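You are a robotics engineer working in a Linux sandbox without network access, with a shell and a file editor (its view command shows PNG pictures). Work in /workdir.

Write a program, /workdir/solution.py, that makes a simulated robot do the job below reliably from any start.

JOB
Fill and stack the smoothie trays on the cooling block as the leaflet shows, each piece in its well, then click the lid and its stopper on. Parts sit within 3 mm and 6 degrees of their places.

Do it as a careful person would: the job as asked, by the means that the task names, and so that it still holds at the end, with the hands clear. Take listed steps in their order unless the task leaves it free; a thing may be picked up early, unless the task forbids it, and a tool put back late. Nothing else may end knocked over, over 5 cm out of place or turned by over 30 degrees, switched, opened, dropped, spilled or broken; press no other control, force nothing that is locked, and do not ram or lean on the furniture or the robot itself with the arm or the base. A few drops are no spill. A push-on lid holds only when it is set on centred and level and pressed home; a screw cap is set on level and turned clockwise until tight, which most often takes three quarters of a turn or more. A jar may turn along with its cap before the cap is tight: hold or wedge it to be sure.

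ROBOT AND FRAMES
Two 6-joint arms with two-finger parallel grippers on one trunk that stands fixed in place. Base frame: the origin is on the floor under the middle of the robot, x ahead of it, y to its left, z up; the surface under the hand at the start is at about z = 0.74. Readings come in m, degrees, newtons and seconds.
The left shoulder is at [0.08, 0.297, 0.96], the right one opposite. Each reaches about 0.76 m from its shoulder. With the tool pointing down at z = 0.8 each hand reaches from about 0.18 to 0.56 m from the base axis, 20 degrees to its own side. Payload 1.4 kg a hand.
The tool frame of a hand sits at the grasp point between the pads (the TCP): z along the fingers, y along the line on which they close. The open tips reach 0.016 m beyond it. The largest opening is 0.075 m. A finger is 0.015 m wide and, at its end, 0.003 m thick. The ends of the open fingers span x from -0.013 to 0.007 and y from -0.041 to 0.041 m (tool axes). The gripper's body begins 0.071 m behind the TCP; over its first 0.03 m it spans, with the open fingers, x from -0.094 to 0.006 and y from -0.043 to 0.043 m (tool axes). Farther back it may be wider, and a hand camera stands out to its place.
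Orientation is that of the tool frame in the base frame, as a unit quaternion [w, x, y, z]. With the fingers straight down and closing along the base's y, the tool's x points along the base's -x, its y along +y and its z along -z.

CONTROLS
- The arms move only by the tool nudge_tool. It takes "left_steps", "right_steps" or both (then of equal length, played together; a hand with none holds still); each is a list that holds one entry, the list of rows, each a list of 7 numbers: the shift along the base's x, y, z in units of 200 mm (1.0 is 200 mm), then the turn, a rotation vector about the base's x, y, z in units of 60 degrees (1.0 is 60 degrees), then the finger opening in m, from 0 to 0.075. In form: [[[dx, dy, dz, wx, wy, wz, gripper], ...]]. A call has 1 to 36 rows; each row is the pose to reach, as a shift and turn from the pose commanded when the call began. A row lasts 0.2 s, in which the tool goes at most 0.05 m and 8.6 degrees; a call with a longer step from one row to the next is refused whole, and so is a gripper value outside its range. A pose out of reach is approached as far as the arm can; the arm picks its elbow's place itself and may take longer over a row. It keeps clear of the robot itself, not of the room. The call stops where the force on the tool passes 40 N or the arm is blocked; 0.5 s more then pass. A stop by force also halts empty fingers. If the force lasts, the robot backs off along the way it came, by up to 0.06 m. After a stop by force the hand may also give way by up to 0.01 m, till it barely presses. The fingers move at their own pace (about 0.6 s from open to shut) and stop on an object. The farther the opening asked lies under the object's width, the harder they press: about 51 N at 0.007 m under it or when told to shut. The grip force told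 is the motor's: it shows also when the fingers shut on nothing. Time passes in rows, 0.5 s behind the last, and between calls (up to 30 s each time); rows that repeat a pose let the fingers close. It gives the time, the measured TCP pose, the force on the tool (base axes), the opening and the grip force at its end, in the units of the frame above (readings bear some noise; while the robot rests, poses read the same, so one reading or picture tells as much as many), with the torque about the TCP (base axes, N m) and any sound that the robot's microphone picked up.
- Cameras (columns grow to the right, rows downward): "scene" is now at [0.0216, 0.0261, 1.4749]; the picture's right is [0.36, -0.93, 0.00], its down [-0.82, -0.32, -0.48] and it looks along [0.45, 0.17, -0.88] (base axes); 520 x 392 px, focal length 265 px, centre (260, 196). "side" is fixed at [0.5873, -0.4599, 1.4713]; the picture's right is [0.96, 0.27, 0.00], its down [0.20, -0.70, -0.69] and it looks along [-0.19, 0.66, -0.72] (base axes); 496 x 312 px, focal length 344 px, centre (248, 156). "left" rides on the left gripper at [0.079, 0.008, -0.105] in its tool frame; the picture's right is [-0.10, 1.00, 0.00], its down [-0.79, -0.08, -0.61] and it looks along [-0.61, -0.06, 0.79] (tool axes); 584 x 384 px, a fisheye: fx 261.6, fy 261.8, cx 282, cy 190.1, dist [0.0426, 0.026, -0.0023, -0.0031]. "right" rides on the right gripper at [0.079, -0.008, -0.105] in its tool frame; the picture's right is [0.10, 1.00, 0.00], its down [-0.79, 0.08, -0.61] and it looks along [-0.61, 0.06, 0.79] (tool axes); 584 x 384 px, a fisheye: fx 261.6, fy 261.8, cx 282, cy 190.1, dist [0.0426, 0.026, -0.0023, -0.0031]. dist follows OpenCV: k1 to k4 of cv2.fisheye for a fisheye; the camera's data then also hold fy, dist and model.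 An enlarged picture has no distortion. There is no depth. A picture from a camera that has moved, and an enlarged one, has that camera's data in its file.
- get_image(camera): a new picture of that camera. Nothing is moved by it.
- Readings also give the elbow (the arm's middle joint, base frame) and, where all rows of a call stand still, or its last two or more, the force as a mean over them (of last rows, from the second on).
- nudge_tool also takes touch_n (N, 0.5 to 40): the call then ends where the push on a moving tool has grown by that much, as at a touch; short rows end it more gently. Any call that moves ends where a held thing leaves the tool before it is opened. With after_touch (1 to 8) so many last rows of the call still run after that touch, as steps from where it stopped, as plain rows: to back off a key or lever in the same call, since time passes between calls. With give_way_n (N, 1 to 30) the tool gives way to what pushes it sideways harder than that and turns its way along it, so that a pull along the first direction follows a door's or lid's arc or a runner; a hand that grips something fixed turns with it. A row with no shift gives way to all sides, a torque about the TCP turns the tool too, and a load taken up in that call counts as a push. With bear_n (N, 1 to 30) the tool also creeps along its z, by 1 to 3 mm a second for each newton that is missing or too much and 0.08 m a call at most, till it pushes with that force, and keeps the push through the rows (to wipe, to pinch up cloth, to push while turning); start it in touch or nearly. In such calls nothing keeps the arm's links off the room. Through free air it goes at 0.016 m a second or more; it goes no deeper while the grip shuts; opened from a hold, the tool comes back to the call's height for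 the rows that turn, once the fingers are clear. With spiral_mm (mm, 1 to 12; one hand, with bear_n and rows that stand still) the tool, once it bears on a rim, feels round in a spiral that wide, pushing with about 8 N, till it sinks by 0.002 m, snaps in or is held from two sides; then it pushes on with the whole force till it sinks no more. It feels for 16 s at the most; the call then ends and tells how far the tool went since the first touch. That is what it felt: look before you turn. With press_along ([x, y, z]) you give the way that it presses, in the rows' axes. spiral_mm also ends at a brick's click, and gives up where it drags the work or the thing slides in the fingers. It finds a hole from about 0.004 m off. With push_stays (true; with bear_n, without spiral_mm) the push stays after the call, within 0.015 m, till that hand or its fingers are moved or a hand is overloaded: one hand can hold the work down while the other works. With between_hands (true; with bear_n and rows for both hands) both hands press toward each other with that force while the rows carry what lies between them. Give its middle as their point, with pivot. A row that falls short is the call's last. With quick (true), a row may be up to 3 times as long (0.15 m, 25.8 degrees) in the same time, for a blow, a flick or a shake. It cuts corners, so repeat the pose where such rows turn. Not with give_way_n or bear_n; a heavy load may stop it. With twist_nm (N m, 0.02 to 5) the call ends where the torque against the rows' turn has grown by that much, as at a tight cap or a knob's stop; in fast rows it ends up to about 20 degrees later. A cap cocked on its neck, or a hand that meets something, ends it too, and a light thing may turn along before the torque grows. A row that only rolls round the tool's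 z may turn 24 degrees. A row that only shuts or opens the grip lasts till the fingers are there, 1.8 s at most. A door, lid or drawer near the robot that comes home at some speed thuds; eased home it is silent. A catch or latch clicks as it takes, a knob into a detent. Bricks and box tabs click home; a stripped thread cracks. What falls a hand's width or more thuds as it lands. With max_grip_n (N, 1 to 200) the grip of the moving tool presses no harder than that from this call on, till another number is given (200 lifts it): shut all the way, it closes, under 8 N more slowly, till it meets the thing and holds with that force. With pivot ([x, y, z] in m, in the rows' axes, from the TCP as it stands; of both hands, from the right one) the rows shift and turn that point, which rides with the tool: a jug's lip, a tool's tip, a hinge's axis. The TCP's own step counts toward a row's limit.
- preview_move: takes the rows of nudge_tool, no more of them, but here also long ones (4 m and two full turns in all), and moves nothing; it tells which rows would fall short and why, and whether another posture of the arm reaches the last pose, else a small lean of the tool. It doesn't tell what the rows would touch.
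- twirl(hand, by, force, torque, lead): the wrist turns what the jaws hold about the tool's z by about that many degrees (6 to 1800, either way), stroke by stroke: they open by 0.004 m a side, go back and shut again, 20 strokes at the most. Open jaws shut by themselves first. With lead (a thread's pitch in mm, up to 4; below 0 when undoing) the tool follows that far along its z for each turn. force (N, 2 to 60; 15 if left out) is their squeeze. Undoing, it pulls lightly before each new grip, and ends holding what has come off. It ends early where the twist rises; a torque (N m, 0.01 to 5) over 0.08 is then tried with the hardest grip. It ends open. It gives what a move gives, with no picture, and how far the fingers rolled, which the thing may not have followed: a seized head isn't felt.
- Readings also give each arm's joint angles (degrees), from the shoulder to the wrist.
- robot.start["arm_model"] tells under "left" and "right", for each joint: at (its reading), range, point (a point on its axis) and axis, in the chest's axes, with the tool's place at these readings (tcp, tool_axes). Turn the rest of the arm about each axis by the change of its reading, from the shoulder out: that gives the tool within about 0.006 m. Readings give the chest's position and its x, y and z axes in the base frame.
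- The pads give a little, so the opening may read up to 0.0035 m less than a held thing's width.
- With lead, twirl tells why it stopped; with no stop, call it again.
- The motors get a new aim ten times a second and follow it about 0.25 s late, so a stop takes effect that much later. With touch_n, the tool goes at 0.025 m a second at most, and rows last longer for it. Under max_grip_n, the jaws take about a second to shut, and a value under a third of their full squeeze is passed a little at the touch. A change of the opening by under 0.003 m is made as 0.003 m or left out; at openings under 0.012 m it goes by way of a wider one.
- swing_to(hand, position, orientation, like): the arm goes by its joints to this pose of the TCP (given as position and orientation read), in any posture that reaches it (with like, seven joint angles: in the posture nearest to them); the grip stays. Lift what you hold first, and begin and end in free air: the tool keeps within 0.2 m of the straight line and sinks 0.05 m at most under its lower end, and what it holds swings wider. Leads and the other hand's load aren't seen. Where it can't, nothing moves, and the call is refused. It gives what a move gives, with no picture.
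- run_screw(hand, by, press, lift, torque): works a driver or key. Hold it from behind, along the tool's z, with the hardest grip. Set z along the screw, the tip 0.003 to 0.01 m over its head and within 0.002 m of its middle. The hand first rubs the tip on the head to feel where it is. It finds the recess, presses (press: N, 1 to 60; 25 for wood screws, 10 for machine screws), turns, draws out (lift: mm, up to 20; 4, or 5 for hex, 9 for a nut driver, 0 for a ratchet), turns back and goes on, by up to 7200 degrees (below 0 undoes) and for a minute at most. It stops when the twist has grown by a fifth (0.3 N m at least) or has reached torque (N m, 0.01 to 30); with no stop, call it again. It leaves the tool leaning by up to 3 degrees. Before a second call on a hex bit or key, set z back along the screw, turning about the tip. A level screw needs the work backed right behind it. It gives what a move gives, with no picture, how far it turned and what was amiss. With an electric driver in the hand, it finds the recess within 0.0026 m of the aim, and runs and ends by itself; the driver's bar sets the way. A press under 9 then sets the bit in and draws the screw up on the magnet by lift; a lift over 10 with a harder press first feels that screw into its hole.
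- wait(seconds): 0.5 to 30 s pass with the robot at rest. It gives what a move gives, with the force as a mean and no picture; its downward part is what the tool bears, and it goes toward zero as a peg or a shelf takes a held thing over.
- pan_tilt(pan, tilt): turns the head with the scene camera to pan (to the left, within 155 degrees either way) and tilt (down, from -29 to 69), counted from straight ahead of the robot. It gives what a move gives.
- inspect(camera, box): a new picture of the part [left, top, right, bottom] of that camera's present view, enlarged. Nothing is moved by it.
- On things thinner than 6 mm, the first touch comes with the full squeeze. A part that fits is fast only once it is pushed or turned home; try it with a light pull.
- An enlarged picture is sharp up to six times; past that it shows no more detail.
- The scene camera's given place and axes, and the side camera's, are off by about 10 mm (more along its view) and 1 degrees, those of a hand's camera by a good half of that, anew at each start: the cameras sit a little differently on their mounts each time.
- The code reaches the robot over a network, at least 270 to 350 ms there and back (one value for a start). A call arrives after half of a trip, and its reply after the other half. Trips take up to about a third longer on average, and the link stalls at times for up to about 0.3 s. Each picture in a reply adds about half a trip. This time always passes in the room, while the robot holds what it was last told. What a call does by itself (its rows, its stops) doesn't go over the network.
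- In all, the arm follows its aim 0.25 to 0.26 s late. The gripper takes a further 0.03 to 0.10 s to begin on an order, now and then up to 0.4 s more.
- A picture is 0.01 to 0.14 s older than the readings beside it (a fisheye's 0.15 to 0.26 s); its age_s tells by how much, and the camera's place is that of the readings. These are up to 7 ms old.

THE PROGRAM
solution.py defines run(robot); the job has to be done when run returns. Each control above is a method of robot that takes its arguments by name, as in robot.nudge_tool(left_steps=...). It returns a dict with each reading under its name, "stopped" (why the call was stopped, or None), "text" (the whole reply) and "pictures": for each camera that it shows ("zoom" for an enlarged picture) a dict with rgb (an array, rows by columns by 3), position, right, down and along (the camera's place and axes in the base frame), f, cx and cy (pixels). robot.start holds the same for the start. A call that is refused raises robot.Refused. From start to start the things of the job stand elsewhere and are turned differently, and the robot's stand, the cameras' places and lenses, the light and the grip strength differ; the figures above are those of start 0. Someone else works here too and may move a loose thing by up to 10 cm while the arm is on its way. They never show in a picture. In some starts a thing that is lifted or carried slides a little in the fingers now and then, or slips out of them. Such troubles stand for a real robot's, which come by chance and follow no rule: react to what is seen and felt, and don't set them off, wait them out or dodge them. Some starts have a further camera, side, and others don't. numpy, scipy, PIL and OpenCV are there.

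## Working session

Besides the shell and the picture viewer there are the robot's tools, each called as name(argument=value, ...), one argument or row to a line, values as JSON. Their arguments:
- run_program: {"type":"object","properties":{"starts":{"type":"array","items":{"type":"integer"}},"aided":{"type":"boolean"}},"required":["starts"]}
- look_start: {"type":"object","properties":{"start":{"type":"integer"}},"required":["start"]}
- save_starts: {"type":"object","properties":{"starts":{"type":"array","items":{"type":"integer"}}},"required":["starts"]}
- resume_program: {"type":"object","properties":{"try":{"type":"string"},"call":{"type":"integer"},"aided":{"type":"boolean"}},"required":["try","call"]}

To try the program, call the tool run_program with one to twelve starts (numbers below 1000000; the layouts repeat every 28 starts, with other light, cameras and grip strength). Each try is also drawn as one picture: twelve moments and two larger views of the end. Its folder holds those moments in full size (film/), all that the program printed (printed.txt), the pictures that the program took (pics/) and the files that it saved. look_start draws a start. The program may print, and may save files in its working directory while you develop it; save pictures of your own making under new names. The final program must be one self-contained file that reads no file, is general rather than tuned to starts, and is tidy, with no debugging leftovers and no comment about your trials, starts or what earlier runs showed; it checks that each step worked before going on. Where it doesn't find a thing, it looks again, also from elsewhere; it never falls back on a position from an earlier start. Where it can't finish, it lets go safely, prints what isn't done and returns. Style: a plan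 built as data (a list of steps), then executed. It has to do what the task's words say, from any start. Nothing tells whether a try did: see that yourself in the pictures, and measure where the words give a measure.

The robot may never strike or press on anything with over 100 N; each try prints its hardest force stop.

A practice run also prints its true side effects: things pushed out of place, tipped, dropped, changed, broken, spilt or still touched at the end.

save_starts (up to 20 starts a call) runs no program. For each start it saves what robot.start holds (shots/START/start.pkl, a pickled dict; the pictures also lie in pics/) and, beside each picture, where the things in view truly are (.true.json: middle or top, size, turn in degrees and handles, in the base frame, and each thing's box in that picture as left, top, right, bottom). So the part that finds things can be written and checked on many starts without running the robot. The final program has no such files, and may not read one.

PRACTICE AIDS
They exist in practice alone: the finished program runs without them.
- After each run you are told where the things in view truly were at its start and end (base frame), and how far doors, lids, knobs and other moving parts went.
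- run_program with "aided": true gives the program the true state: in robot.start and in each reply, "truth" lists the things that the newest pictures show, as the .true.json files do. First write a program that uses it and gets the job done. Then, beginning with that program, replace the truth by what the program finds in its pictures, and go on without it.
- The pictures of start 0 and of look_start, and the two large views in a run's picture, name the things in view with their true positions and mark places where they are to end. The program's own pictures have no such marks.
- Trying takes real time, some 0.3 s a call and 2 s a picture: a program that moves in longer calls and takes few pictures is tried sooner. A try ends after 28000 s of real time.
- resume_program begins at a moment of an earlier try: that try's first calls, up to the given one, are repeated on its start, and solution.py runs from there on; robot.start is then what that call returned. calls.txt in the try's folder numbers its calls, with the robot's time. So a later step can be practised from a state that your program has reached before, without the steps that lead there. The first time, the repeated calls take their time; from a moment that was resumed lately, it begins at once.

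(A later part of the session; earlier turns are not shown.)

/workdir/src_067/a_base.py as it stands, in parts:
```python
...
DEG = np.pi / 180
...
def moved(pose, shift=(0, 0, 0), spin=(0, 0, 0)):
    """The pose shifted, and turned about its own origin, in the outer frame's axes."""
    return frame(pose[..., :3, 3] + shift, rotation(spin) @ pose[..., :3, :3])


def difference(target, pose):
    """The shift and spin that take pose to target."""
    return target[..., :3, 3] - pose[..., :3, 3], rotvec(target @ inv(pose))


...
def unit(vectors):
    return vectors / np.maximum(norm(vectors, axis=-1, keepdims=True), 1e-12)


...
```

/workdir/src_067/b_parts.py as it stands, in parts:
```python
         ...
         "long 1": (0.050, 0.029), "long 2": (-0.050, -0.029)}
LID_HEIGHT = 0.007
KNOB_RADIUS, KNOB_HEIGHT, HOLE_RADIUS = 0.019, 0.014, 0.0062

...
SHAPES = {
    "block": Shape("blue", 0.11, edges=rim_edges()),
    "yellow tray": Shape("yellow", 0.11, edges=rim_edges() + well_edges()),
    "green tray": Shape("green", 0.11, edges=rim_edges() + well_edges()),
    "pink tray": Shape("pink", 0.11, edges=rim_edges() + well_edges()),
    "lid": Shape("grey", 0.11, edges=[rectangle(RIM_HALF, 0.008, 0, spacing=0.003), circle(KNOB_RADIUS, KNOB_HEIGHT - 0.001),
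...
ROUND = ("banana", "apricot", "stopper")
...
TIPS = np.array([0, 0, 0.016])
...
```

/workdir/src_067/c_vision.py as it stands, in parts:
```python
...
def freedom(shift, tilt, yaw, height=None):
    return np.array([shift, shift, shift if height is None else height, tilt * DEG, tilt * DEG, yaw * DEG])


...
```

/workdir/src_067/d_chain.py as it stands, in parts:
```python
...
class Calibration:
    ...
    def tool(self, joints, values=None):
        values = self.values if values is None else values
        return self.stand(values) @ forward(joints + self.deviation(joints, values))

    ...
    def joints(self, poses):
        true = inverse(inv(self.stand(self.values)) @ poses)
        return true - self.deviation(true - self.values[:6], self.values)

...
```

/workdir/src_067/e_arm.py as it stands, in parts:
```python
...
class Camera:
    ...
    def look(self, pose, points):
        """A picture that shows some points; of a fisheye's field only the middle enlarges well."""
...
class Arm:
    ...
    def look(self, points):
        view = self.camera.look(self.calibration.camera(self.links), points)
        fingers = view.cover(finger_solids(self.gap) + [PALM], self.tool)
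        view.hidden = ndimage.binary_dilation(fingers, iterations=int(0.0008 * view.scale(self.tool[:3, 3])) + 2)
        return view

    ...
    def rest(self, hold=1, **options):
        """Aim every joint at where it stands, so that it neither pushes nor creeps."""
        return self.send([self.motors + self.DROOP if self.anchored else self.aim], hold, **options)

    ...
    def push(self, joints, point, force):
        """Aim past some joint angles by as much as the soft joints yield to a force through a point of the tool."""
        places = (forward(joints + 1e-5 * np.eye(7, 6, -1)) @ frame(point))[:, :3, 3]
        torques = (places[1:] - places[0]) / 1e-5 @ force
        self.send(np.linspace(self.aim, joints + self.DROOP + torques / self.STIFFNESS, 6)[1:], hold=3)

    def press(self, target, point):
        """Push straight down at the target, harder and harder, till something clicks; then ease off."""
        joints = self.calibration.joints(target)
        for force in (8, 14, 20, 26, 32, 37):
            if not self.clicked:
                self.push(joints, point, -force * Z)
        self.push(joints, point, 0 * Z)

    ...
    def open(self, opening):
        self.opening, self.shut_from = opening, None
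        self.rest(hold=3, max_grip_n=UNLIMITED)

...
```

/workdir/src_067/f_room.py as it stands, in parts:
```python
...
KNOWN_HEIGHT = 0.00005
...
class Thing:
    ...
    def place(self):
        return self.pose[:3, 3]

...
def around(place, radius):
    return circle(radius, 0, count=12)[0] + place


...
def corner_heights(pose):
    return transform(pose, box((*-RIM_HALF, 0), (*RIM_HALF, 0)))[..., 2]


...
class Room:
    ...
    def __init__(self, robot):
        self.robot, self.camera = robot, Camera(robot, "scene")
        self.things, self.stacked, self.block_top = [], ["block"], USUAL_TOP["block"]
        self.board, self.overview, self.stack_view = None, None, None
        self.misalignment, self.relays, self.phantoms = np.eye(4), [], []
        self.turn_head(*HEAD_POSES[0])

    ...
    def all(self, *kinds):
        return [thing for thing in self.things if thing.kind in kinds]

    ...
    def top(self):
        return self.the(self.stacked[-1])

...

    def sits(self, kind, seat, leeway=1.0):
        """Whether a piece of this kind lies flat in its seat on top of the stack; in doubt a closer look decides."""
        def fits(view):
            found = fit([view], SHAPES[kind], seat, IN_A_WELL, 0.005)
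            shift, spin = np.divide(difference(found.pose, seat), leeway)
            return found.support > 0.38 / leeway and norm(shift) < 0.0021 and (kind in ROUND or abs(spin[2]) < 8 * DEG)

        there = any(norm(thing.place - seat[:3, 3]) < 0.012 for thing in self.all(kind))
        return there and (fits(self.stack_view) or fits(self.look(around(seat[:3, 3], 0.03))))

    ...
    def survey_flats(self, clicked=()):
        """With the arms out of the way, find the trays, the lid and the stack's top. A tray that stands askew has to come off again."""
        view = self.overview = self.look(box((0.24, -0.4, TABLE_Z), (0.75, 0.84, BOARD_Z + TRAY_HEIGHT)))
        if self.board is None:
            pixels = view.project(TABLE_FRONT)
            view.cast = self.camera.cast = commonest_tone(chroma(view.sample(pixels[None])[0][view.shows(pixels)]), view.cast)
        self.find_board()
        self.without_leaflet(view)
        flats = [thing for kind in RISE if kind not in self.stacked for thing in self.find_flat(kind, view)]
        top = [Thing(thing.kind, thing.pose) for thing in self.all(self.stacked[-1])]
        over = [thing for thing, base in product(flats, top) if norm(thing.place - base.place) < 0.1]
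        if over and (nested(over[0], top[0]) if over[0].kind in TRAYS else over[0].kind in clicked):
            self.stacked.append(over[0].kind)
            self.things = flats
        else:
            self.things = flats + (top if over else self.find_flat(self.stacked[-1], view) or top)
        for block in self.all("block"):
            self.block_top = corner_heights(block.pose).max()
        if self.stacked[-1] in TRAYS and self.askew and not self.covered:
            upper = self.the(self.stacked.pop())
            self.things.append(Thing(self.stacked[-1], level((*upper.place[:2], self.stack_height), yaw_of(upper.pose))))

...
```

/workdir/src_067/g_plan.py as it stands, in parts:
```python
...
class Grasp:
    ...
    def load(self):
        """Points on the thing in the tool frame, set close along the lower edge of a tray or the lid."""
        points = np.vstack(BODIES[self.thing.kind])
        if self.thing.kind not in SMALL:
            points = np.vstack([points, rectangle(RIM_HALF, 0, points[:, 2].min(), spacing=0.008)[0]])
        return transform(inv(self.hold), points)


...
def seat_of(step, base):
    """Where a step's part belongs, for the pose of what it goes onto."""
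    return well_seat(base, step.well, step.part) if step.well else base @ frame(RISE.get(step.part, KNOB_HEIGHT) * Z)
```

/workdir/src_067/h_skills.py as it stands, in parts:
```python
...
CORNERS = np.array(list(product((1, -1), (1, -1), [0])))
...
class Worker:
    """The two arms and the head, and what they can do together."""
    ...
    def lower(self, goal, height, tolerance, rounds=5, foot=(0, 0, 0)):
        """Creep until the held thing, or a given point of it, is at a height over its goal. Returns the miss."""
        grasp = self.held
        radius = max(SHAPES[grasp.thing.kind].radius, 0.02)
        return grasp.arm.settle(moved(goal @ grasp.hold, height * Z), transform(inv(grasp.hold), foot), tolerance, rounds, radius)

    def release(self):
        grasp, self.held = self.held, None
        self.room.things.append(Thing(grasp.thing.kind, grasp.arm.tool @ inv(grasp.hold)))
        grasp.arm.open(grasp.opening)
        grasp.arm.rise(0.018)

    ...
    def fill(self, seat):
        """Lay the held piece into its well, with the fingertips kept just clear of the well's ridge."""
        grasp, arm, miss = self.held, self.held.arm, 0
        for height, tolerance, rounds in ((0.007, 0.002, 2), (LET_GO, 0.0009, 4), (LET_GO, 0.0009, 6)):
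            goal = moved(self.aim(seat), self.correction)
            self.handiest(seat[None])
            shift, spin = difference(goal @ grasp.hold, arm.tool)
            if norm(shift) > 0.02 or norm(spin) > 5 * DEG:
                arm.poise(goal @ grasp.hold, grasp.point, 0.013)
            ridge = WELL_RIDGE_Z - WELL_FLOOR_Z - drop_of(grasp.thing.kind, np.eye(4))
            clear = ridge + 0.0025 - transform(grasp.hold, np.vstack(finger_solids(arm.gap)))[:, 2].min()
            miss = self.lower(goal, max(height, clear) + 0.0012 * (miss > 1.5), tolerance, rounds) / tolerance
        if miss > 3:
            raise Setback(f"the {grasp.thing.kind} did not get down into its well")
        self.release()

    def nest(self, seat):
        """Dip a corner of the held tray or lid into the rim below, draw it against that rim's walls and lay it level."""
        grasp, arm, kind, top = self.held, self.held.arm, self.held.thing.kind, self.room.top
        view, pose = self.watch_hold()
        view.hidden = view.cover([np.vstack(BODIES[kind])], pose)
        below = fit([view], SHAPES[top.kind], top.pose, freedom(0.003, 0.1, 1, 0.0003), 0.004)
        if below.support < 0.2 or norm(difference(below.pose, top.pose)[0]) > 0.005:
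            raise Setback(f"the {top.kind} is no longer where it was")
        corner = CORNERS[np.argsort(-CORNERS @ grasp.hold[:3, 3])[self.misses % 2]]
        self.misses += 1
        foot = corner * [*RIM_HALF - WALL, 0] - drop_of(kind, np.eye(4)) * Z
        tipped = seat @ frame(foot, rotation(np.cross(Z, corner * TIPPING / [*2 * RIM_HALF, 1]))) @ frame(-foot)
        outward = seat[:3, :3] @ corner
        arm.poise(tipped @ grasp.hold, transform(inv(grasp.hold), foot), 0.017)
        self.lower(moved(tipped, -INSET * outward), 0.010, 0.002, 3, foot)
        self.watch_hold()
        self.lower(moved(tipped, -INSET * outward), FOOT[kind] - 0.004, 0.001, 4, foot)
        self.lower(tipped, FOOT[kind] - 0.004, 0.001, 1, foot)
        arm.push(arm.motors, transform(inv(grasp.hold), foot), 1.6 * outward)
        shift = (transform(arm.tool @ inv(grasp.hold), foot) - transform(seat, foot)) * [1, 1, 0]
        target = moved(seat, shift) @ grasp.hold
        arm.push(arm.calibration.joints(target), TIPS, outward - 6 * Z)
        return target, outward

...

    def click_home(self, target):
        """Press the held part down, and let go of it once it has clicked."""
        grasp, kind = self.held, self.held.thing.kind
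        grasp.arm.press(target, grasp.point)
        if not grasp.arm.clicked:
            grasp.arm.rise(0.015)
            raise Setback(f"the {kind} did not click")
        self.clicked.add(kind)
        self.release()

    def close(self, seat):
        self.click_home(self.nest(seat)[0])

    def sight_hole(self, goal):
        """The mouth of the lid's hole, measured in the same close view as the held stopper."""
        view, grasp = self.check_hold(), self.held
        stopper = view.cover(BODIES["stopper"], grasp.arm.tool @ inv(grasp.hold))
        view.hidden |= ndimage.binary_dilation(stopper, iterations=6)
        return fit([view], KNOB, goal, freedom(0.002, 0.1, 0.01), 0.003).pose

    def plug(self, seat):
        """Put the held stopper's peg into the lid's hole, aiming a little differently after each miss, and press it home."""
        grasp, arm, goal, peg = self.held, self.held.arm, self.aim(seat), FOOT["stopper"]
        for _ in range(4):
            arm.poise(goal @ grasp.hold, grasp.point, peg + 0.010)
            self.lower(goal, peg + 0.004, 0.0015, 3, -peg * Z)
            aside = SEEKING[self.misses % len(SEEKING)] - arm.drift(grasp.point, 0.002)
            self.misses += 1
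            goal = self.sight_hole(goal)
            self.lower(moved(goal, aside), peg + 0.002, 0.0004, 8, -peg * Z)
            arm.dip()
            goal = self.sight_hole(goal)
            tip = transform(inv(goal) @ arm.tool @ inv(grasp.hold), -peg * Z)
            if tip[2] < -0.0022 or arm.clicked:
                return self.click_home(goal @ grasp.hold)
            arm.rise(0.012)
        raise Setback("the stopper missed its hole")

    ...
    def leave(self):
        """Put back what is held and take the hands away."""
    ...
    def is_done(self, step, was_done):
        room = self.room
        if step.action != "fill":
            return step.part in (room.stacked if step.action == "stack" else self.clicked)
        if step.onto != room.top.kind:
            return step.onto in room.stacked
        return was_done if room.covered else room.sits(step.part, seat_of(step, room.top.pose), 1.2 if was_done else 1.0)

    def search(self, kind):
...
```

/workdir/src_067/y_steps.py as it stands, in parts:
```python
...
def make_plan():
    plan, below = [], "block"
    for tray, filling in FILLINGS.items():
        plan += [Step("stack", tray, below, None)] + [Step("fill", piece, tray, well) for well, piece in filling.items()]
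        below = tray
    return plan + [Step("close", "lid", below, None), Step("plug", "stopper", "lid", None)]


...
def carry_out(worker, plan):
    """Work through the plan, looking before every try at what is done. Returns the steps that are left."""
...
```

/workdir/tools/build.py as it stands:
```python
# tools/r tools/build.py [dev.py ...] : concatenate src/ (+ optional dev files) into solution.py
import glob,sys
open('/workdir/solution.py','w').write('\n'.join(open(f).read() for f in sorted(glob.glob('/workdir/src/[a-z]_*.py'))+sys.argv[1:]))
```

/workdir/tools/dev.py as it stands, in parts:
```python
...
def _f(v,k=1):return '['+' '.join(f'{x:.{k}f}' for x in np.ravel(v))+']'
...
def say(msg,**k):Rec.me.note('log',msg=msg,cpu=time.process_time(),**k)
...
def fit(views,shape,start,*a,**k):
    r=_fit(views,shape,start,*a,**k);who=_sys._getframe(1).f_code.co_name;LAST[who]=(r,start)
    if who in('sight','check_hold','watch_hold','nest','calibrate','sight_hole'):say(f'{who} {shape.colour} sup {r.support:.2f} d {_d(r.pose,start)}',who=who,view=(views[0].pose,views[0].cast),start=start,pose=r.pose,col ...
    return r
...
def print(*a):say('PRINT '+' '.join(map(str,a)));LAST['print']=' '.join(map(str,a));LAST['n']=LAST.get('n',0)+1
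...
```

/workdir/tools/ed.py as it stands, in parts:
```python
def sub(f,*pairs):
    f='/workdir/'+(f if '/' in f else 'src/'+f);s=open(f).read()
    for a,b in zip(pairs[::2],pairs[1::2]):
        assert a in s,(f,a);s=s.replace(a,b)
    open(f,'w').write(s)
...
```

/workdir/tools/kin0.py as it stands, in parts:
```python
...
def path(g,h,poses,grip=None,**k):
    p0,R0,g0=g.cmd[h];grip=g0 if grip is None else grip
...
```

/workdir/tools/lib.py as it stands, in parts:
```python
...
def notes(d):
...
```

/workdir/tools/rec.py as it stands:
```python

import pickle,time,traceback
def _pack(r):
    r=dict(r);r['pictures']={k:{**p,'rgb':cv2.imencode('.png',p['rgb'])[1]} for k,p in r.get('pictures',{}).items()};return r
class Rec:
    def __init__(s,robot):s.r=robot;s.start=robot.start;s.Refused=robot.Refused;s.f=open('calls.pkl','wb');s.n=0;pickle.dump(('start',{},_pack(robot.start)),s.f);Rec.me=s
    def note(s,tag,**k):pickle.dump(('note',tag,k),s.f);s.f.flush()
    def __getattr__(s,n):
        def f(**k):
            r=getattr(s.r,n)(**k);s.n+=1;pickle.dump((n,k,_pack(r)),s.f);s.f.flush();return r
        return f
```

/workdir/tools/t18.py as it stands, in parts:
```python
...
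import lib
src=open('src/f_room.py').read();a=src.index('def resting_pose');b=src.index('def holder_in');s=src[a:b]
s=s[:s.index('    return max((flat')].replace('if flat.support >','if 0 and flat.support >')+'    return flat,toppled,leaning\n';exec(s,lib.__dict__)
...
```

```bash
cd /workdir; tools/r <<'E'
from t19 import *
import os,re,pickle
D=[];L=[]
for r in ('057','058','065','066'):
  for p in sorted(glob.glob(f'runs/{r}_*')):
    d=os.path.basename(p);C,N=notes(d)
    a=[n for n,k in N if k.get('msg','').startswith('=== stopper')]
    if not a:continue
    def get(n):
        for m in range(n,n-30,-1):
            T=C[m][2].get('truth') or []
            S={t['name'][0]:np.array(t['centre'])*1e3 for t in T if t['size'][0]>.15}
            if all(k in S for k in 'cygp'):return S,{i:np.array(t['centre'])*1e3 for i,t in enumerate(T) if t['size'][0]<.05 and 'stop' not in t['name']},len(T)
    A,B=get(a[0]),get(len(C)-1)
    if not A or not B:continue
    dp=B[0]['p']-A[0]['p'];D.append(dp[:2])
    st=[k['state'] for n,k in N if 'state' in k];lid=[t[1] for t in st[-1]['things'] if t[0]=='lid'];blk=[t[1] for s in st for t in s['things'] if t[0]=='block' and s['room']['stacked']==['block']][-1]
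    pk=[t[1] for s in st for t in s['things'] if t[0]=='pink tray' and s['room']['stacked'][-1]=='pink tray' and t[2]][-1]
    o=[np.array([float(v) for v in re.findall(r'-?[\d.]+',k['msg'])[:2]]) for n,k in N if k.get('msg','').startswith('push') and '-6.0]' in k['msg']][-1]
    if lid:
        seen=(lid[0][:2,3]-blk[:2,3])*1e3;true=(B[0]['p']-B[0]['c'])[:2];U=np.array([unit(o),[-unit(o)[1],unit(o)[0]]]);L.append([*(seen-true),*U@(seen-true),*U@true,*U@(B[0]['g']-B[0]['c'])[:2],*U@(B[0]['y']-B[0]['c'])[:2]])
print(np.array(D).round(0).tolist(),np.std(D,0))
L=np.array(L);print(len(L),'lid seen - pink true (xy, along/across) | pink, green, yellow true along/across');print(L.mean(0).round(2),L.std(0).round(2))
R=pickle.load(open('/tmp/ser.pkl','rb'))
print([(r['kind'][:3],r['rej'][0][:2].round(1).tolist(),r['first'][:2].round(1).tolist()) for r in R if r['rej'] and norm(r['rej'][0])<4][:24])
E
```

```text
[[0.0, 0.0], [0.0, 0.0], [0.0, 0.0], [-2.0, -1.0], [0.0, 0.0], [-1.0, 0.0], [-1.0, 0.0], [0.0, -1.0], [0.0, 0.0], [0.0, 0.0], [0.0, 0.0], [0.0, 0.0], [0.0, 0.0], [0.0, 0.0], [0.0, 0.0], [-2.0, 0.0], [-1.0, 0.0], [0.0, 0.0], [-1.0, 0.0], [0.0, 0.0], [-1.0, 0.0], [0.0, 0.0], [0.0, 0.0], [1.0, 1.0], [0.0, 0.0], [0.0, 0.0]] [0.67 0.34]
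26 lid seen - pink true (xy, along/across) | pink, green, yellow true along/across
[-0.78 -1.62  0.93  1.34  2.1   0.13  1.43  0.08  0.78 -0.04] [0.59 5.57 3.28 4.6  0.82 0.93 0.63 0.71 0.59 0.57]
[('apr', [2.5, -1.9], [0.3, -0.4]), ('ban', [2.3, -2.2], [-0.7, 0.1]), ('nut', [2.1, -0.6], [0.2, 0.9]), ('apr', [0.6, 2.3], [-1.9, -0.2]), ('apr', [0.8, -2.9], [-1.1, 1.1]), ('apr', [2.2, -0.5], [-0.3, -1.4]), ('apr', [2.9, -0.3], [0.4, -0.8]), ('dat', [-1.6, 1.6], [0.3, -0.7]), ('nut', [-1.3, 3.0], [0.3, -1.0]), ('apr', [-0.6, -2.1], [-0.1, -1.3]), ('ban', [-2.4, -0.0], [0.4, 0.0])]
```

```bash
cd /workdir; grep -n "block_top" tools/*.py | cut -c1-80 | head; tools/r <<'E'
from ed import *
sub('h_skills.py','''    def click_home(self, target):
        """Press the held part down, and let go of it once it has clicked."""
''','''    def click_home(self, target):
        """Press the held part down till it clicks."""
''','''        self.clicked.add(kind)
        self.release()

    def close(self, seat):
        self.click_home(self.nest(seat)[0])
''','''        self.clicked.add(kind)

    def centre(self):
        """Draw the clicked lid back over the middle of the block, since nesting pushes the trays to one side of their play."""
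        grasp, room = self.held, self.room
        lid = moved(room.top.pose, LID_HOME * Z)
        for _ in range(4):
            found = fit([room.look(around(lid[:3, 3], 0.125))], SHAPES["lid"], lid, freedom(0.003, 0.1, 1, KNOWN_HEIGHT), 0.005)
            lid, miss = found.pose, (room.block_place - found.pose[:3, 3]) * [1, 1, 0]
            if found.support < 0.25 or not 0.0006 < norm(miss) < 0.007:
                break
            self.lower(moved(grasp.arm.tool @ inv(grasp.hold), miss), 0, 0.0004, 4)

    def close(self, seat):
        self.click_home(self.nest(seat)[0])
        self.centre()
        self.release()
''','''                return self.click_home(goal @ grasp.hold)
''','''                self.click_home(goal @ grasp.hold)
                return self.release()
''','''        return was_done if room.covered else room.sits(step.part, seat_of(step, room.top.pose), 1.2 if was_done else 1.0)
''','''        strictness = 0 if was_done else max(1 - 0.2 * self.misses, 0.2)
        return was_done if room.covered else room.sits(step.part, seat_of(step, room.top.pose), strictness)
''','''        if miss > 3:
''','''        self.misses += 1
        if miss > 3:
''')
sub('b_parts.py','LID_HEIGHT = 0.007\n','LID_HEIGHT, LID_HOME = 0.007, 0.003\n')
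sub('f_room.py','''        self.board, self.overview, self.stack_view = None, None, None
''','''        self.board, self.block_place, self.overview, self.stack_view = None, None, None, None
''','''            self.block_top = corner_heights(block.pose).max()
''','''            self.block_place, self.block_top = block.place, corner_heights(block.pose).max()
''','''    def sits(self, kind, seat, leeway=1.0):
        """Whether a piece of this kind lies flat in its seat on top of the stack; in doubt a closer look decides."""
''','''    def sits(self, kind, seat, strictness):
        """Whether a piece of this kind lies flat in its seat on top of the stack; in doubt a closer look decides.

        With a strictness of 0 it only has to be in place; towards 1 it also needs room to slide as the stack is built.
        """
''','''            shift, spin = np.divide(difference(found.pose, seat), leeway)
            return found.support > 0.38 / leeway and norm(shift) < 0.0021 and (kind in ROUND or abs(spin[2]) < 8 * DEG)
''','''            shift, spin = difference(found.pose, seat)
            return (found.support > (0.38 if strictness else 0.32) and norm(shift) < 0.0023 - 0.0011 * strictness
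                    and (kind in ROUND or abs(spin[2]) < (9 - 3 * strictness) * DEG))
''')
sub('e_arm.py','for force in (8, 14, 20, 26, 32, 37):','for force in (14, 26, 32, 37):')
E
tools/r tools/lint.py; grep -n "def state" tools/dev.py | cut -c1-50; grep -o "if k in([^)]*)" tools/dev.py; cat tools/x3.py
```

```text
tools/dev.py:28:    return dict(arms=[(a.calibration.values,a.calibration.covari
tools/t19.py:4:    room=object.__new__(Room);room.__dict__.update({k:v for k,v i
undefined top self
unused {'SIDE'}
26:def state(w):
if k in('block_top','stacked','board','table_edge','misalignment','head','relays')

def experiment(robot):
    w=Worker(robot);left=carry_out(w,[s for s in make_plan() if s.action!='fill']);w.leave();print('left',len(left))
```

```bash
cd /workdir; sed -i "s/if k in('block_top','stacked'/if k in('block_place','block_top','stacked'/; s/'nest','calibrate','sight_hole')/'nest','calibrate','sight_hole','centre')/" tools/dev.py; tools/r tools/build.py tools/rec.py tools/dev.py tools/x3.py
```

```text
(no output)
```

run_program(
  starts=[550,478,484,404],
  aided=true,
)

```text
start 550: the program ran to its end; ended at 655 s after 333 calls; force stops 0; side effects: none; picture: runs/070_start550/film.png
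truly, at the start (base frame, m): cooling block middle [0.396, 0.142, 0.755], turned -162.0 degrees; yellow freezer tray middle [0.621, 0.515, 0.766], turned 77.0 degrees; banana round middle [0.447, -0.215, 0.76], turned 49.0 degrees; banana round middle [0.379, -0.129, 0.76], turned 13.0 degrees; banana round middle [0.382, -0.072, 0.76], turned 11.0 degrees; large date middle [0.44, -0.14, 0.758], turned 67.0 degrees; large date middle [0.435, -0.073, 0.758], turned 0.0 degrees; green freezer tray middle [0.49, 0.332, 0.768], turned 0.0 degrees; banana round middle [0.382, -0.018, 0.76], turned 11.0 degrees; dried apricot middle [0.327, -0.131, 0.758], turned -10.0 degrees; banana round middle [0.326, -0.24, 0.76], turned -16.0 degrees; brazil nut middle [0.606, -0.271, 0.758], turned 15.0 degrees; brazil nut middle [0.508, -0.24, 0.758], turned -102.0 degrees; pink freezer tray middle [0.365, 0.52, 0.768], turned -90.0 degrees; dried apricot middle [0.275, -0.06, 0.753], turned 73.0 degrees; banana round middle [0.275, -0.177, 0.755], turned -6.0 degrees
truly, at the end (base frame, m): cooling block middle [0.395, 0.143, 0.755], turned -162.0 degrees; yellow freezer tray middle [0.395, 0.142, 0.783], turned 18.0 degrees; banana round middle [0.447, -0.215, 0.76], turned 49.0 degrees; banana round middle [0.379, -0.129, 0.76], turned 13.0 degrees; banana round middle [0.382, -0.072, 0.76], turned 11.0 degrees; large date middle [0.44, -0.14, 0.758], turned 67.0 degrees; large date middle [0.435, -0.073, 0.758], turned 0.0 degrees; green freezer tray middle [0.396, 0.142, 0.814], turned 17.0 degrees; banana round middle [0.382, -0.018, 0.76], turned 11.0 degrees; dried apricot middle [0.327, -0.131, 0.758], turned -10.0 degrees; banana round middle [0.326, -0.24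, 0.76], turned -16.0 degrees; brazil nut middle [0.606, -0.271, 0.758], turned 15.0 degrees; brazil nut middle [0.508, -0.24, 0.758], turned -102.0 degrees; pink freezer tray middle [0.396, 0.142, 0.845], turned -162.0 degrees; dried apricot middle [0.275, -0.06, 0.753], turned 73.0 degrees; banana round middle [0.275, -0.177, 0.755], turned -6.0 degrees
cpu 22 prints 1 left 0

start 478: the program ran to its end; ended at 689 s after 338 calls; force stops 0; side effects: none; picture: runs/070_start478/film.png
truly, at the start (base frame, m): cooling block middle [0.48, 0.179, 0.755], turned -89.0 degrees; yellow freezer tray middle [0.575, 0.57, 0.768], turned -90.0 degrees; banana round middle [0.432, -0.136, 0.76], turned 10.0 degrees; banana round middle [0.429, -0.078, 0.76], turned 13.0 degrees; banana round middle [0.432, -0.021, 0.76], turned 11.0 degrees; large date middle [0.325, -0.136, 0.748], turned -89.0 degrees; large date middle [0.483, -0.126, 0.758], turned 104.0 degrees; green freezer tray middle [0.393, 0.363, 0.768], turned -8.0 degrees; banana round middle [0.324, 0.071, 0.75], turned -22.0 degrees; dried apricot middle [0.377, -0.08, 0.758], turned -10.0 degrees; banana round middle [0.343, -0.207, 0.76], turned 114.0 degrees; brazil nut middle [0.485, -0.189, 0.758], turned -1.0 degrees; brazil nut middle [0.603, -0.209, 0.758], turned 152.0 degrees; pink freezer tray middle [0.415, 0.57, 0.768], turned -90.0 degrees; dried apricot middle [0.323, -0.003, 0.752], turned 67.0 degrees; banana round middle [0.426, 0.043, 0.76], turned 2.0 degrees
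truly, at the end (base frame, m): cooling block middle [0.479, 0.179, 0.755], turned -90.0 degrees; yellow freezer tray middle [0.479, 0.179, 0.783], turned -90.0 degrees; banana round middle [0.432, -0.136, 0.76], turned 10.0 degrees; banana round middle [0.429, -0.078, 0.76], turned 13.0 degrees; banana round middle [0.432, -0.021, 0.76], turned 11.0 degrees; large date middle [0.325, -0.136, 0.748], turned -89.0 degrees; large date middle [0.483, -0.126, 0.758], turned 104.0 degrees; green freezer tray middle [0.478, 0.179, 0.814], turned -90.0 degrees; banana round middle [0.324, 0.071, 0.75], turned -22.0 degrees; dried apricot middle [0.378, -0.08, 0.758], turned -10.0 degrees; banana round middle [0.343, -0.207, 0.76], turned 114.0 degrees; brazil nut middle [0.485, -0.189, 0.758], turned -1.0 degrees; brazil nut middle [0.603, -0.209, 0.758], turned 152.0 degrees; pink freezer tray middle [0.479, 0.179, 0.845], turned -90.0 degrees; dried apricot middle [0.322, -0.003, 0.751], turned 67.0 degrees; banana round middle [0.426, 0.043, 0.76], turned 2.0 degrees
cpu 22 prints 1 left 0

start 484: the program ran to its end; ended at 528 s after 283 calls; force stops 0; side effects: none; picture: runs/070_start484/film.png
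truly, at the start (base frame, m): cooling block middle [0.425, 0.282, 0.755], turned 100.0 degrees; yellow freezer tray middle [0.475, 0.67, 0.768], turned -90.0 degrees; banana round middle [0.332, -0.036, 0.76], turned 10.0 degrees; banana round middle [0.329, 0.022, 0.76], turned 13.0 degrees; banana round middle [0.332, 0.079, 0.76], turned 11.0 degrees; large date middle [0.384, 0.02, 0.758], turned -8.0 degrees; large date middle [0.385, 0.077, 0.758], turned 0.0 degrees; green freezer tray middle [0.332, 0.494, 0.768], turned 0.0 degrees; banana round middle [0.332, 0.132, 0.76], turned 11.0 degrees; dried apricot middle [0.277, 0.019, 0.758], turned -10.0 degrees; banana round middle [0.438, -0.083, 0.76], turned 79.0 degrees; brazil nut middle [0.385, -0.09, 0.758], turned -1.0 degrees; brazil nut middle [0.386, -0.038, 0.758], turned 1.0 degrees; pink freezer tray middle [0.297, 0.706, 0.768], turned -72.0 degrees; dried apricot middle [0.225, 0.063, 0.753], turned 84.0 degrees; banana round middle [0.214, -0.037, 0.755], turned 39.0 degrees
truly, at the end (base frame, m): cooling block middle [0.426, 0.282, 0.755], turned 100.0 degrees; yellow freezer tray middle [0.426, 0.281, 0.783], turned -80.0 degrees; banana round middle [0.332, -0.036, 0.76], turned 10.0 degrees; banana round middle [0.329, 0.022, 0.76], turned 14.0 degrees; banana round middle [0.332, 0.079, 0.76], turned 11.0 degrees; large date middle [0.384, 0.02, 0.758], turned -8.0 degrees; large date middle [0.385, 0.078, 0.758], turned 0.0 degrees; green freezer tray middle [0.426, 0.282, 0.814], turned -80.0 degrees; banana round middle [0.332, 0.132, 0.76], turned 11.0 degrees; dried apricot middle [0.278, 0.02, 0.758], turned -10.0 degrees; banana round middle [0.438, -0.083, 0.76], turned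 79.0 degrees; brazil nut middle [0.385, -0.089, 0.758], turned -1.0 degrees; brazil nut middle [0.386, -0.038, 0.758], turned 1.0 degrees; pink freezer tray middle [0.425, 0.282, 0.845], turned -80.0 degrees; dried apricot middle [0.225, 0.063, 0.753], turned 84.0 degrees; banana round middle [0.214, -0.037, 0.755], turned 39.0 degrees
cpu 20 prints 1 left 0

start 404: the program ran to its end; ended at 597 s after 310 calls; force stops 0; side effects: none; picture: runs/070_start404/film.png
truly, at the start (base frame, m): cooling block middle [0.331, 0.264, 0.755], turned 177.0 degrees; yellow freezer tray middle [0.464, 0.644, 0.768], turned -92.0 degrees; banana round middle [0.332, -0.037, 0.76], turned 10.0 degrees; banana round middle [0.272, -0.092, 0.76], turned 165.0 degrees; banana round middle [0.332, 0.078, 0.76], turned 11.0 degrees; large date middle [0.384, 0.02, 0.758], turned -8.0 degrees; large date middle [0.39, 0.086, 0.758], turned 129.0 degrees; green freezer tray middle [0.403, 0.443, 0.768], turned -9.0 degrees; banana round middle [0.332, 0.132, 0.76], turned 11.0 degrees; dried apricot middle [0.277, 0.019, 0.758], turned -10.0 degrees; banana round middle [0.221, -0.005, 0.755], turned 133.0 degrees; brazil nut middle [0.569, -0.129, 0.749], turned 56.0 degrees; brazil nut middle [0.386, -0.038, 0.758], turned 1.0 degrees; pink freezer tray middle [0.304, 0.648, 0.768], turned -92.0 degrees; dried apricot middle [0.274, 0.076, 0.758], turned -18.0 degrees; banana round middle [0.276, -0.034, 0.76], turned -11.0 degrees
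truly, at the end (base frame, m): cooling block middle [0.331, 0.264, 0.755], turned 177.0 degrees; yellow freezer tray middle [0.331, 0.264, 0.783], turned 177.0 degrees; banana round middle [0.332, -0.037, 0.76], turned 10.0 degrees; banana round middle [0.272, -0.092, 0.76], turned 165.0 degrees; banana round middle [0.332, 0.078, 0.76], turned 11.0 degrees; large date middle [0.384, 0.02, 0.758], turned -8.0 degrees; large date middle [0.39, 0.086, 0.758], turned 129.0 degrees; green freezer tray middle [0.331, 0.264, 0.814], turned -3.0 degrees; banana round middle [0.332, 0.132, 0.76], turned 11.0 degrees; dried apricot middle [0.277, 0.019, 0.758], turned -10.0 degrees; banana round middle [0.221, -0.005, 0.755], turned 133.0 degrees; brazil nut middle [0.569, -0.129, 0.749], turned 56.0 degrees; brazil nut middle [0.386, -0.038, 0.758], turned 1.0 degrees; pink freezer tray middle [0.331, 0.263, 0.845], turned 176.0 degrees; dried apricot middle [0.274, 0.076, 0.758], turned -18.0 degrees; banana round middle [0.276, -0.034, 0.76], turned -11.0 degrees
cpu 20 prints 1 left 0
```

```bash
cd /workdir; cat > tools/t64.py <<'E'
from t19 import *
import os
for p in [p for a in sys.argv[1:] for p in sorted(glob.glob(f'runs/{a}_*'))]:
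    d=os.path.basename(p);C,N=notes(d);out=[]
    for n,k in N:
        if 'state' in k:st=k['state']
        if k.get('who')=='centre':
            T=C[n][2].get('truth') or [];S={t['name'][0]:np.array(t['centre'])*1e3 for t in T if t['size'][0]>.15}
            F=C[n-1][2].get(st['held'][0]+'_contact_force')
            out.append(f"{n} s{k['sup'] if 'sup' in k else 0:.2f} {((k['pose'][:2,3]-st['room']['block_place'][:2])*1e3).round(1)} "+''.join(f"{q}{(S[q]-S['c'])[:2].round().astype(int)}" for q in 'p' if q in S and 'c' in S)+f" F{F and round(F[2])}")
    print(d[9:],*out,sep=' | ')
E
tools/r tools/t64.py 070
```

```text
404 | 221 s0.67 [1.6 1.4] p[2 1] F0 | 226 s0.66 [1.2 1. ] p[1 1] F3 | 231 s0.65 [ 0.6 -0.2] p[1 0] F0 | 233 s0.67 [ 0.5 -0.3] p[1 0] F-2
478 | 248 s0.56 [-2.1  2.2] p[-1  2] F0 | 253 s0.56 [-1.1  1.2] p[0 1] F2 | 258 s0.58 [-0.8  0.6] p[0 0] F2 | 263 s0.55 [-0.7  0.1] p[0 0] F1
484 | 211 s0.65 [ 2.  -1.8] p[ 2 -2] F1 | 216 s0.66 [ 1.5 -0.5] p[1 0] F0 | 221 s0.65 [ 0.9 -0.1] p[1 0] F-1 | 226 s0.66 [ 0.6 -0.1] p[0 0] F-2
550 | 246 s0.41 [-1.3 -1.6] p[ 0 -3] F-1 | 251 s0.43 [-1.1 -1.5] p[ 0 -2] F1 | 256 s0.43 [-1.  -1.3] p[ 0 -2] F2 | 261 s0.42 [-0.9 -1.2] p[ 0 -2] F3
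```

```bash
cd /workdir; tools/r <<'E'
from t19 import *
for d,a,b in (('070_start550',240,268),('070_start478',246,266)):
    C,N=notes(d);side=[k['state']['held'][0] for n,k in N if 'state' in k and n<=a+6 and k['state']['held']][-1]
    for n in range(a,b):
        c=C[n]
        if c[0]=='nudge_tool':print(n,(np.array(c[2][side+'_position'])*1e3).round(1),c[2][side+'_contact_force'],c[2][side+'_torque'],*[k['msg'] for m,k in N if m==n and k.get('msg','').startswith(('settle','push'))])
E
```

```text
240 [391.3 154.2 898.2] [1.0, 1.2, 0.4] [-0.06, -0.04, 0.02] settle 1 calls miss 2.2/1.0 off [0.4 2.1 0.0 0.4 -0.2 0.0]
241 [390.6 151.2 897. ] [0.9, 1.6, 3.5] [-0.23, -0.07, -0.01] push [-1.1 -2.0 -0.0] moved [-2.0 -2.9 0.2 -0.6 0.4 0.1]
242 [388.1 147.7 893. ] [-3.9, -3.1, 2.7] [0.19, -0.32, -0.01] push [-0.7 -1.3 -6.0] moved [-1.4 -5.6 -3.9 -3.3 1.4 -0.3]
243 [386.8 147.4 889.5] [-2.1, -1.7, 11.5] [0.16, -0.31, 0.06] push [-0.0 -0.0 -14.0] moved [-0.8 -0.3 -3.0 -0.7 -0.0 0.2]
244 [385.8 145.2 882.8] [1.6, 0.9, 24.4] [0.06, -0.29, -0.02] push [-0.0 -0.0 -26.0] moved [-1.5 -2.9 -6.2 -1.2 0.3 0.2]
245 [389.5 149.1 893.1] [-2.4, -1.5, -1.4] [-0.05, -0.15, -0.02] push [0.0 0.0 0.0] moved [3.5 4.6 7.8 1.3 -1.0 0.0]
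247 [390.3 149.3 893.1] [2.8, 1.9, 1.6] [-0.14, -0.12, -0.01]
248 [390.3 149.3 893. ] [0.8, 2.2, 2.2] [-0.18, -0.08, -0.04]
249 [390.4 149.2 892.9] [0.3, -0.9, 0.5] [-0.08, -0.12, -0.04]
250 [389.9 149.6 893. ] [0.6, 0.4, 1.1] [-0.14, -0.12, -0.02] settle 4 calls miss 1.2/0.4 off [-0.5 -1.1 0.2 0.1 -0.2 -0.0]
252 [390.4 149.3 893.1] [1.8, 2.1, 1.4] [-0.13, -0.09, -0.04]
253 [390.6 149.2 893. ] [1.0, 1.4, 0.7] [-0.09, -0.07, -0.02]
254 [390.9 149.2 893. ] [1.4, 2.6, 1.7] [-0.15, 0.02, 0.01]
255 [390.7 149.3 893. ] [1.1, 0.8, 2.5] [-0.12, 0.01, -0.01] settle 4 calls miss 1.8/0.4 off [-1.1 -1.5 -0.4 0.0 -0.0 0.0]
257 [390.4 149.6 893. ] [1.0, 2.1, 1.5] [-0.11, 0.03, -0.02]
258 [390.4 149.6 893. ] [0.6, 0.8, 1.1] [-0.12, 0.05, -0.01]
259 [390.4 149.6 893. ] [0.9, 0.6, 1.1] [-0.11, 0.01, 0.0]
260 [390.2 149.8 893.2] [2.5, 2.7, 3.2] [-0.16, 0.09, 0.04] settle 4 calls miss 1.2/0.4 off [-0.7 -1.0 0.1 0.1 -0.1 0.0]
262 [390.5 149.5 893.1] [1.3, 2.2, 2.7] [-0.11, 0.06, 0.0]
263 [391.1 149.6 893.2] [1.0, 1.3, 1.8] [-0.1, 0.09, 0.0]
264 [390.4 150.2 893.3] [3.2, 4.3, 4.8] [-0.21, 0.26, 0.01]
265 [390.  150.5 893.4] [2.4, 2.5, 3.1] [-0.16, 0.18, -0.02] settle 4 calls miss 1.2/0.4 off [-0.7 -1.0 0.5 0.2 -0.1 0.0]
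266 [390.  151.4 893.4] [-0.6, 1.0, -1.0] [-0.02, 0.0, 0.02]
267 [391.8 149.4 915.3] [-4.0, -3.7, -0.9] [0.07, 0.03, -0.03]
246 [470.3 182.  876.4] [-0.3, -0.4, 20.7] [0.07, -0.23, 0.03] push [-0.0 -0.0 -26.0] moved [-4.2 1.1 -8.8 0.4 1.6 0.0]
247 [478.  179.9 888.7] [-3.1, 0.7, -0.3] [0.13, -0.13, -0.01] push [0.0 0.0 0.0] moved [7.8 -1.8 10.2 -0.4 -2.0 -0.1]
249 [478.2 177.9 888.6] [0.9, 0.1, 2.0] [-0.04, 0.14, -0.07]
250 [478.3 177.5 888.6] [1.5, 0.7, 2.5] [-0.1, 0.25, -0.11]
251 [478.3 177.4 888.8] [1.3, 1.1, 1.7] [-0.13, 0.28, -0.06]
252 [478.4 177.2 888.8] [1.5, 0.2, 2.0] [-0.13, 0.24, -0.07] settle 4 calls miss 0.8/0.4 off [-0.4 0.6 0.3 -0.1 -0.5 0.2]
254 [478.6 177.4 888.8] [1.4, 0.9, 1.1] [-0.14, 0.22, -0.07]
255 [478.6 176.9 888.9] [2.3, 0.8, 2.4] [-0.1, 0.25, -0.09]
256 [478.8 176.6 888.7] [0.9, 1.2, 1.8] [-0.15, 0.19, -0.01]
257 [478.8 176.4 888.7] [1.6, 0.3, 2.4] [-0.16, 0.23, -0.06] settle 4 calls miss 0.9/0.4 off [-0.7 0.5 0.3 -0.0 -0.3 -0.1]
259 [478.8 176.3 888.7] [1.1, 1.3, 2.1] [-0.1, 0.16, -0.03]
260 [478.8 176.3 888.7] [1.6, 0.0, 2.1] [-0.09, 0.19, -0.03]
261 [478.8 176.1 888.7] [0.3, -0.2, 1.1] [-0.09, 0.16, -0.01]
262 [478.8 176.1 888.7] [0.9, 1.2, 0.8] [-0.11, 0.14, -0.07] settle 4 calls miss 1.2/0.4 off [-1.0 0.6 -0.4 -0.0 -0.0 -0.0]
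264 [479.1 176.9 888.7] [0.7, 0.1, 2.2] [-0.06, 0.21, -0.01]
265 [479.2 176.8 888.8] [-1.7, -0.4, -0.2] [-0.07, 0.03, -0.04] settle 2 calls miss 0.4/0.4 off [-0.4 -0.0 0.2 -0.0 -0.1 -0.0]
```

```bash
cd /workdir; cat > tools/x25.py <<'E'

# practice harness: push the lidded stack aside again and again, and centre it in several ways
def _see(w,lid,lift=0):
    f=fit([w.room.look(around(lid[:3,3],.125))],SHAPES['lid'],moved(lid,(w.room.top.place[2]+LID_HOME+lift-lid[2,3])*Z),freedom(.003,.1,1,KNOWN_HEIGHT),.005)
    return f.pose,(w.room.block_place-f.pose[:3,3])*[1,1,0]
def _centre(w):
    g=w.held;arm=g.arm;home=arm.tool;J=arm.motors;lid=moved(w.room.top.pose,LID_HOME*Z)
    V=[(.001,4,4,1),(.001,2,7,.8),(0,2,7,.8),(.002,3,5,.8)]
    for i in range(12):
        height,rounds,outer,gain=v=V[i%4];o=w.room.top.pose[:3,:3]@CORNERS[[0,3,1,2,3,0,2,1,0,3,1,2][i]]
        arm.push(J,TIPS,1.6*o-2*Z);arm.push(J,TIPS,o-6*Z);arm.push(J,g.point,-14*Z);arm.push(arm.motors*0+J,g.point,0*Z)
        n0=Rec.me.n;goal=arm.tool@inv(g.hold);S=[]
        for k in range(outer):
            lid,miss=_see(w,lid,height/2*(k>0));S.append(miss[:2]*1e3)
            if norm(miss)<.0006:break
            goal=moved(goal,gain*miss);w.lower(goal,height,.0004,rounds)
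        n1=Rec.me.n;arm.rest();arm.push(arm.motors,g.point,-3*Z);arm.rest();lid,miss=_see(w,lid)
        say(f'TRIAL {v} calls {n1-n0} {_f(norm(S,axis=1))} end {_f(miss[:2]*1e3)}',trial=(v,n1-n0,norm(S[0]),norm(miss)*1e3));J=arm.calibration.joints(moved(home,(arm.tool-home)[:3,3]*[1,1,0]))
Worker.centre=_centre
def experiment(robot):
    w=Worker(robot);plan=make_plan();plan=[s for s in plan if s.action in('stack','close') or s.onto=='pink tray']
    carry_out(w,plan);w.leave()
E
tools/r tools/build.py tools/rec.py tools/dev.py tools/x25.py
```

```text
(no output)
```

run_program(
  starts=[550,478,404],
  aided=true,
)

```text
start 550: the program ran to its end; ended at 1604 s after 840 calls; force stops 0; side effects: none; picture: runs/071_start550/film.png
truly, at the start (base frame, m): cooling block middle [0.396, 0.142, 0.755], turned -162.0 degrees; yellow freezer tray middle [0.621, 0.515, 0.766], turned 77.0 degrees; banana round middle [0.447, -0.215, 0.76], turned 49.0 degrees; banana round middle [0.379, -0.129, 0.76], turned 13.0 degrees; banana round middle [0.382, -0.072, 0.76], turned 11.0 degrees; large date middle [0.44, -0.14, 0.758], turned 67.0 degrees; large date middle [0.435, -0.073, 0.758], turned 0.0 degrees; green freezer tray middle [0.49, 0.332, 0.768], turned 0.0 degrees; banana round middle [0.382, -0.018, 0.76], turned 11.0 degrees; dried apricot middle [0.327, -0.131, 0.758], turned -10.0 degrees; banana round middle [0.326, -0.24, 0.76], turned -16.0 degrees; brazil nut middle [0.606, -0.271, 0.758], turned 15.0 degrees; brazil nut middle [0.508, -0.24, 0.758], turned -102.0 degrees; pink freezer tray middle [0.365, 0.52, 0.768], turned -90.0 degrees; dried apricot middle [0.275, -0.06, 0.753], turned 73.0 degrees; banana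 round middle [0.275, -0.177, 0.755], turned -6.0 degrees
truly, at the end (base frame, m): cooling block middle [0.396, 0.142, 0.755], turned -162.0 degrees; yellow freezer tray middle [0.396, 0.143, 0.783], turned 18.0 degrees; banana round middle [0.447, -0.215, 0.76], turned 49.0 degrees; banana round middle [0.379, -0.129, 0.76], turned 13.0 degrees; banana round middle [0.382, -0.072, 0.76], turned 11.0 degrees; large date middle [0.356, 0.102, 0.842], turned 13.0 degrees; large date middle [0.435, -0.073, 0.758], turned 0.0 degrees; green freezer tray middle [0.395, 0.143, 0.814], turned 18.0 degrees; banana round middle [0.383, -0.018, 0.76], turned 11.0 degrees; dried apricot middle [0.452, 0.134, 0.842], turned -2.0 degrees; banana round middle [0.326, -0.24, 0.76], turned -16.0 degrees; brazil nut middle [0.606, -0.271, 0.758], turned 15.0 degrees; brazil nut middle [0.508, -0.24, 0.758], turned -102.0 degrees; pink freezer tray middle [0.395, 0.143, 0.845], turned -163.0 degrees; dried apricot middle [0.275, -0.06, 0.753], turned 73.0 degrees; banana round middle [0.395, 0.144, 0.844], turned 70.0 degrees
cpu 48 prints 3 lid on the pink tray: the lid did not click

start 478: the program ran to its end; ended at 1385 s after 710 calls; force stops 0; side effects: none; picture: runs/071_start478/film.png
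truly, at the start (base frame, m): cooling block middle [0.48, 0.179, 0.755], turned -89.0 degrees; yellow freezer tray middle [0.575, 0.57, 0.768], turned -90.0 degrees; banana round middle [0.432, -0.136, 0.76], turned 10.0 degrees; banana round middle [0.429, -0.078, 0.76], turned 13.0 degrees; banana round middle [0.432, -0.021, 0.76], turned 11.0 degrees; large date middle [0.325, -0.136, 0.748], turned -89.0 degrees; large date middle [0.483, -0.126, 0.758], turned 104.0 degrees; green freezer tray middle [0.393, 0.363, 0.768], turned -8.0 degrees; banana round middle [0.324, 0.071, 0.75], turned -22.0 degrees; dried apricot middle [0.377, -0.08, 0.758], turned -10.0 degrees; banana round middle [0.343, -0.207, 0.76], turned 114.0 degrees; brazil nut middle [0.485, -0.189, 0.758], turned -1.0 degrees; brazil nut middle [0.603, -0.209, 0.758], turned 152.0 degrees; pink freezer tray middle [0.415, 0.57, 0.768], turned -90.0 degrees; dried apricot middle [0.323, -0.003, 0.752], turned 67.0 degrees; banana round middle [0.426, 0.043, 0.76], turned 2.0 degrees
truly, at the end (base frame, m): cooling block middle [0.479, 0.179, 0.755], turned -89.0 degrees; yellow freezer tray middle [0.479, 0.179, 0.783], turned -90.0 degrees; banana round middle [0.434, -0.137, 0.76], turned 10.0 degrees; banana round middle [0.43, -0.079, 0.76], turned 14.0 degrees; banana round middle [0.433, -0.022, 0.76], turned 11.0 degrees; large date middle [0.51, 0.129, 0.842], turned -91.0 degrees; large date middle [0.45, 0.229, 0.842], turned 91.0 degrees; green freezer tray middle [0.479, 0.179, 0.814], turned -90.0 degrees; banana round middle [0.479, 0.178, 0.844], turned 92.0 degrees; dried apricot middle [0.508, 0.231, 0.842], turned 25.0 degrees; banana round middle [0.345, -0.208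, 0.76], turned 115.0 degrees; brazil nut middle [0.487, -0.19, 0.758], turned -1.0 degrees; brazil nut middle [0.605, -0.209, 0.758], turned 153.0 degrees; pink freezer tray middle [0.48, 0.179, 0.845], turned -90.0 degrees; dried apricot middle [0.323, -0.003, 0.751], turned 66.0 degrees; banana round middle [0.427, 0.042, 0.76], turned 2.0 degrees
cpu 46 prints 2 date in the pink tray (long 2): the date is not in the hand as it shou

start 404: the program ran to its end; ended at 1273 s after 673 calls; force stops 0; side effects: none; picture: runs/071_start404/film.png
truly, at the start (base frame, m): cooling block middle [0.331, 0.264, 0.755], turned 177.0 degrees; yellow freezer tray middle [0.464, 0.644, 0.768], turned -92.0 degrees; banana round middle [0.332, -0.037, 0.76], turned 10.0 degrees; banana round middle [0.272, -0.092, 0.76], turned 165.0 degrees; banana round middle [0.332, 0.078, 0.76], turned 11.0 degrees; large date middle [0.384, 0.02, 0.758], turned -8.0 degrees; large date middle [0.39, 0.086, 0.758], turned 129.0 degrees; green freezer tray middle [0.403, 0.443, 0.768], turned -9.0 degrees; banana round middle [0.332, 0.132, 0.76], turned 11.0 degrees; dried apricot middle [0.277, 0.019, 0.758], turned -10.0 degrees; banana round middle [0.221, -0.005, 0.755], turned 133.0 degrees; brazil nut middle [0.569, -0.129, 0.749], turned 56.0 degrees; brazil nut middle [0.386, -0.038, 0.758], turned 1.0 degrees; pink freezer tray middle [0.304, 0.648, 0.768], turned -92.0 degrees; dried apricot middle [0.274, 0.076, 0.758], turned -18.0 degrees; banana round middle [0.276, -0.034, 0.76], turned -11.0 degrees
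truly, at the end (base frame, m): cooling block middle [0.331, 0.264, 0.755], turned 177.0 degrees; yellow freezer tray middle [0.33, 0.264, 0.783], turned 177.0 degrees; banana round middle [0.332, -0.037, 0.76], turned 10.0 degrees; banana round middle [0.332, 0.264, 0.844], turned -149.0 degrees; banana round middle [0.332, 0.078, 0.76], turned 11.0 degrees; large date middle [0.384, 0.02, 0.758], turned -8.0 degrees; large date middle [0.382, 0.29, 0.842], turned 177.0 degrees; green freezer tray middle [0.331, 0.265, 0.814], turned -3.0 degrees; banana round middle [0.333, 0.132, 0.76], turned 11.0 degrees; dried apricot middle [0.277, 0.019, 0.758], turned -10.0 degrees; banana round middle [0.361, -0.085, 0.76], turned 74.0 degrees; brazil nut middle [0.569, -0.129, 0.749], turned 56.0 degrees; brazil nut middle [0.386, -0.038, 0.758], turned 1.0 degrees; pink freezer tray middle [0.331, 0.264, 0.845], turned 177.0 degrees; dried apricot middle [0.383, 0.235, 0.842], turned -155.0 degrees; banana round middle [0.278, -0.035, 0.76], turned -10.0 degrees
cpu 43 prints 2 banana in the pink tray (middle): the fingers did not get round the ba
```

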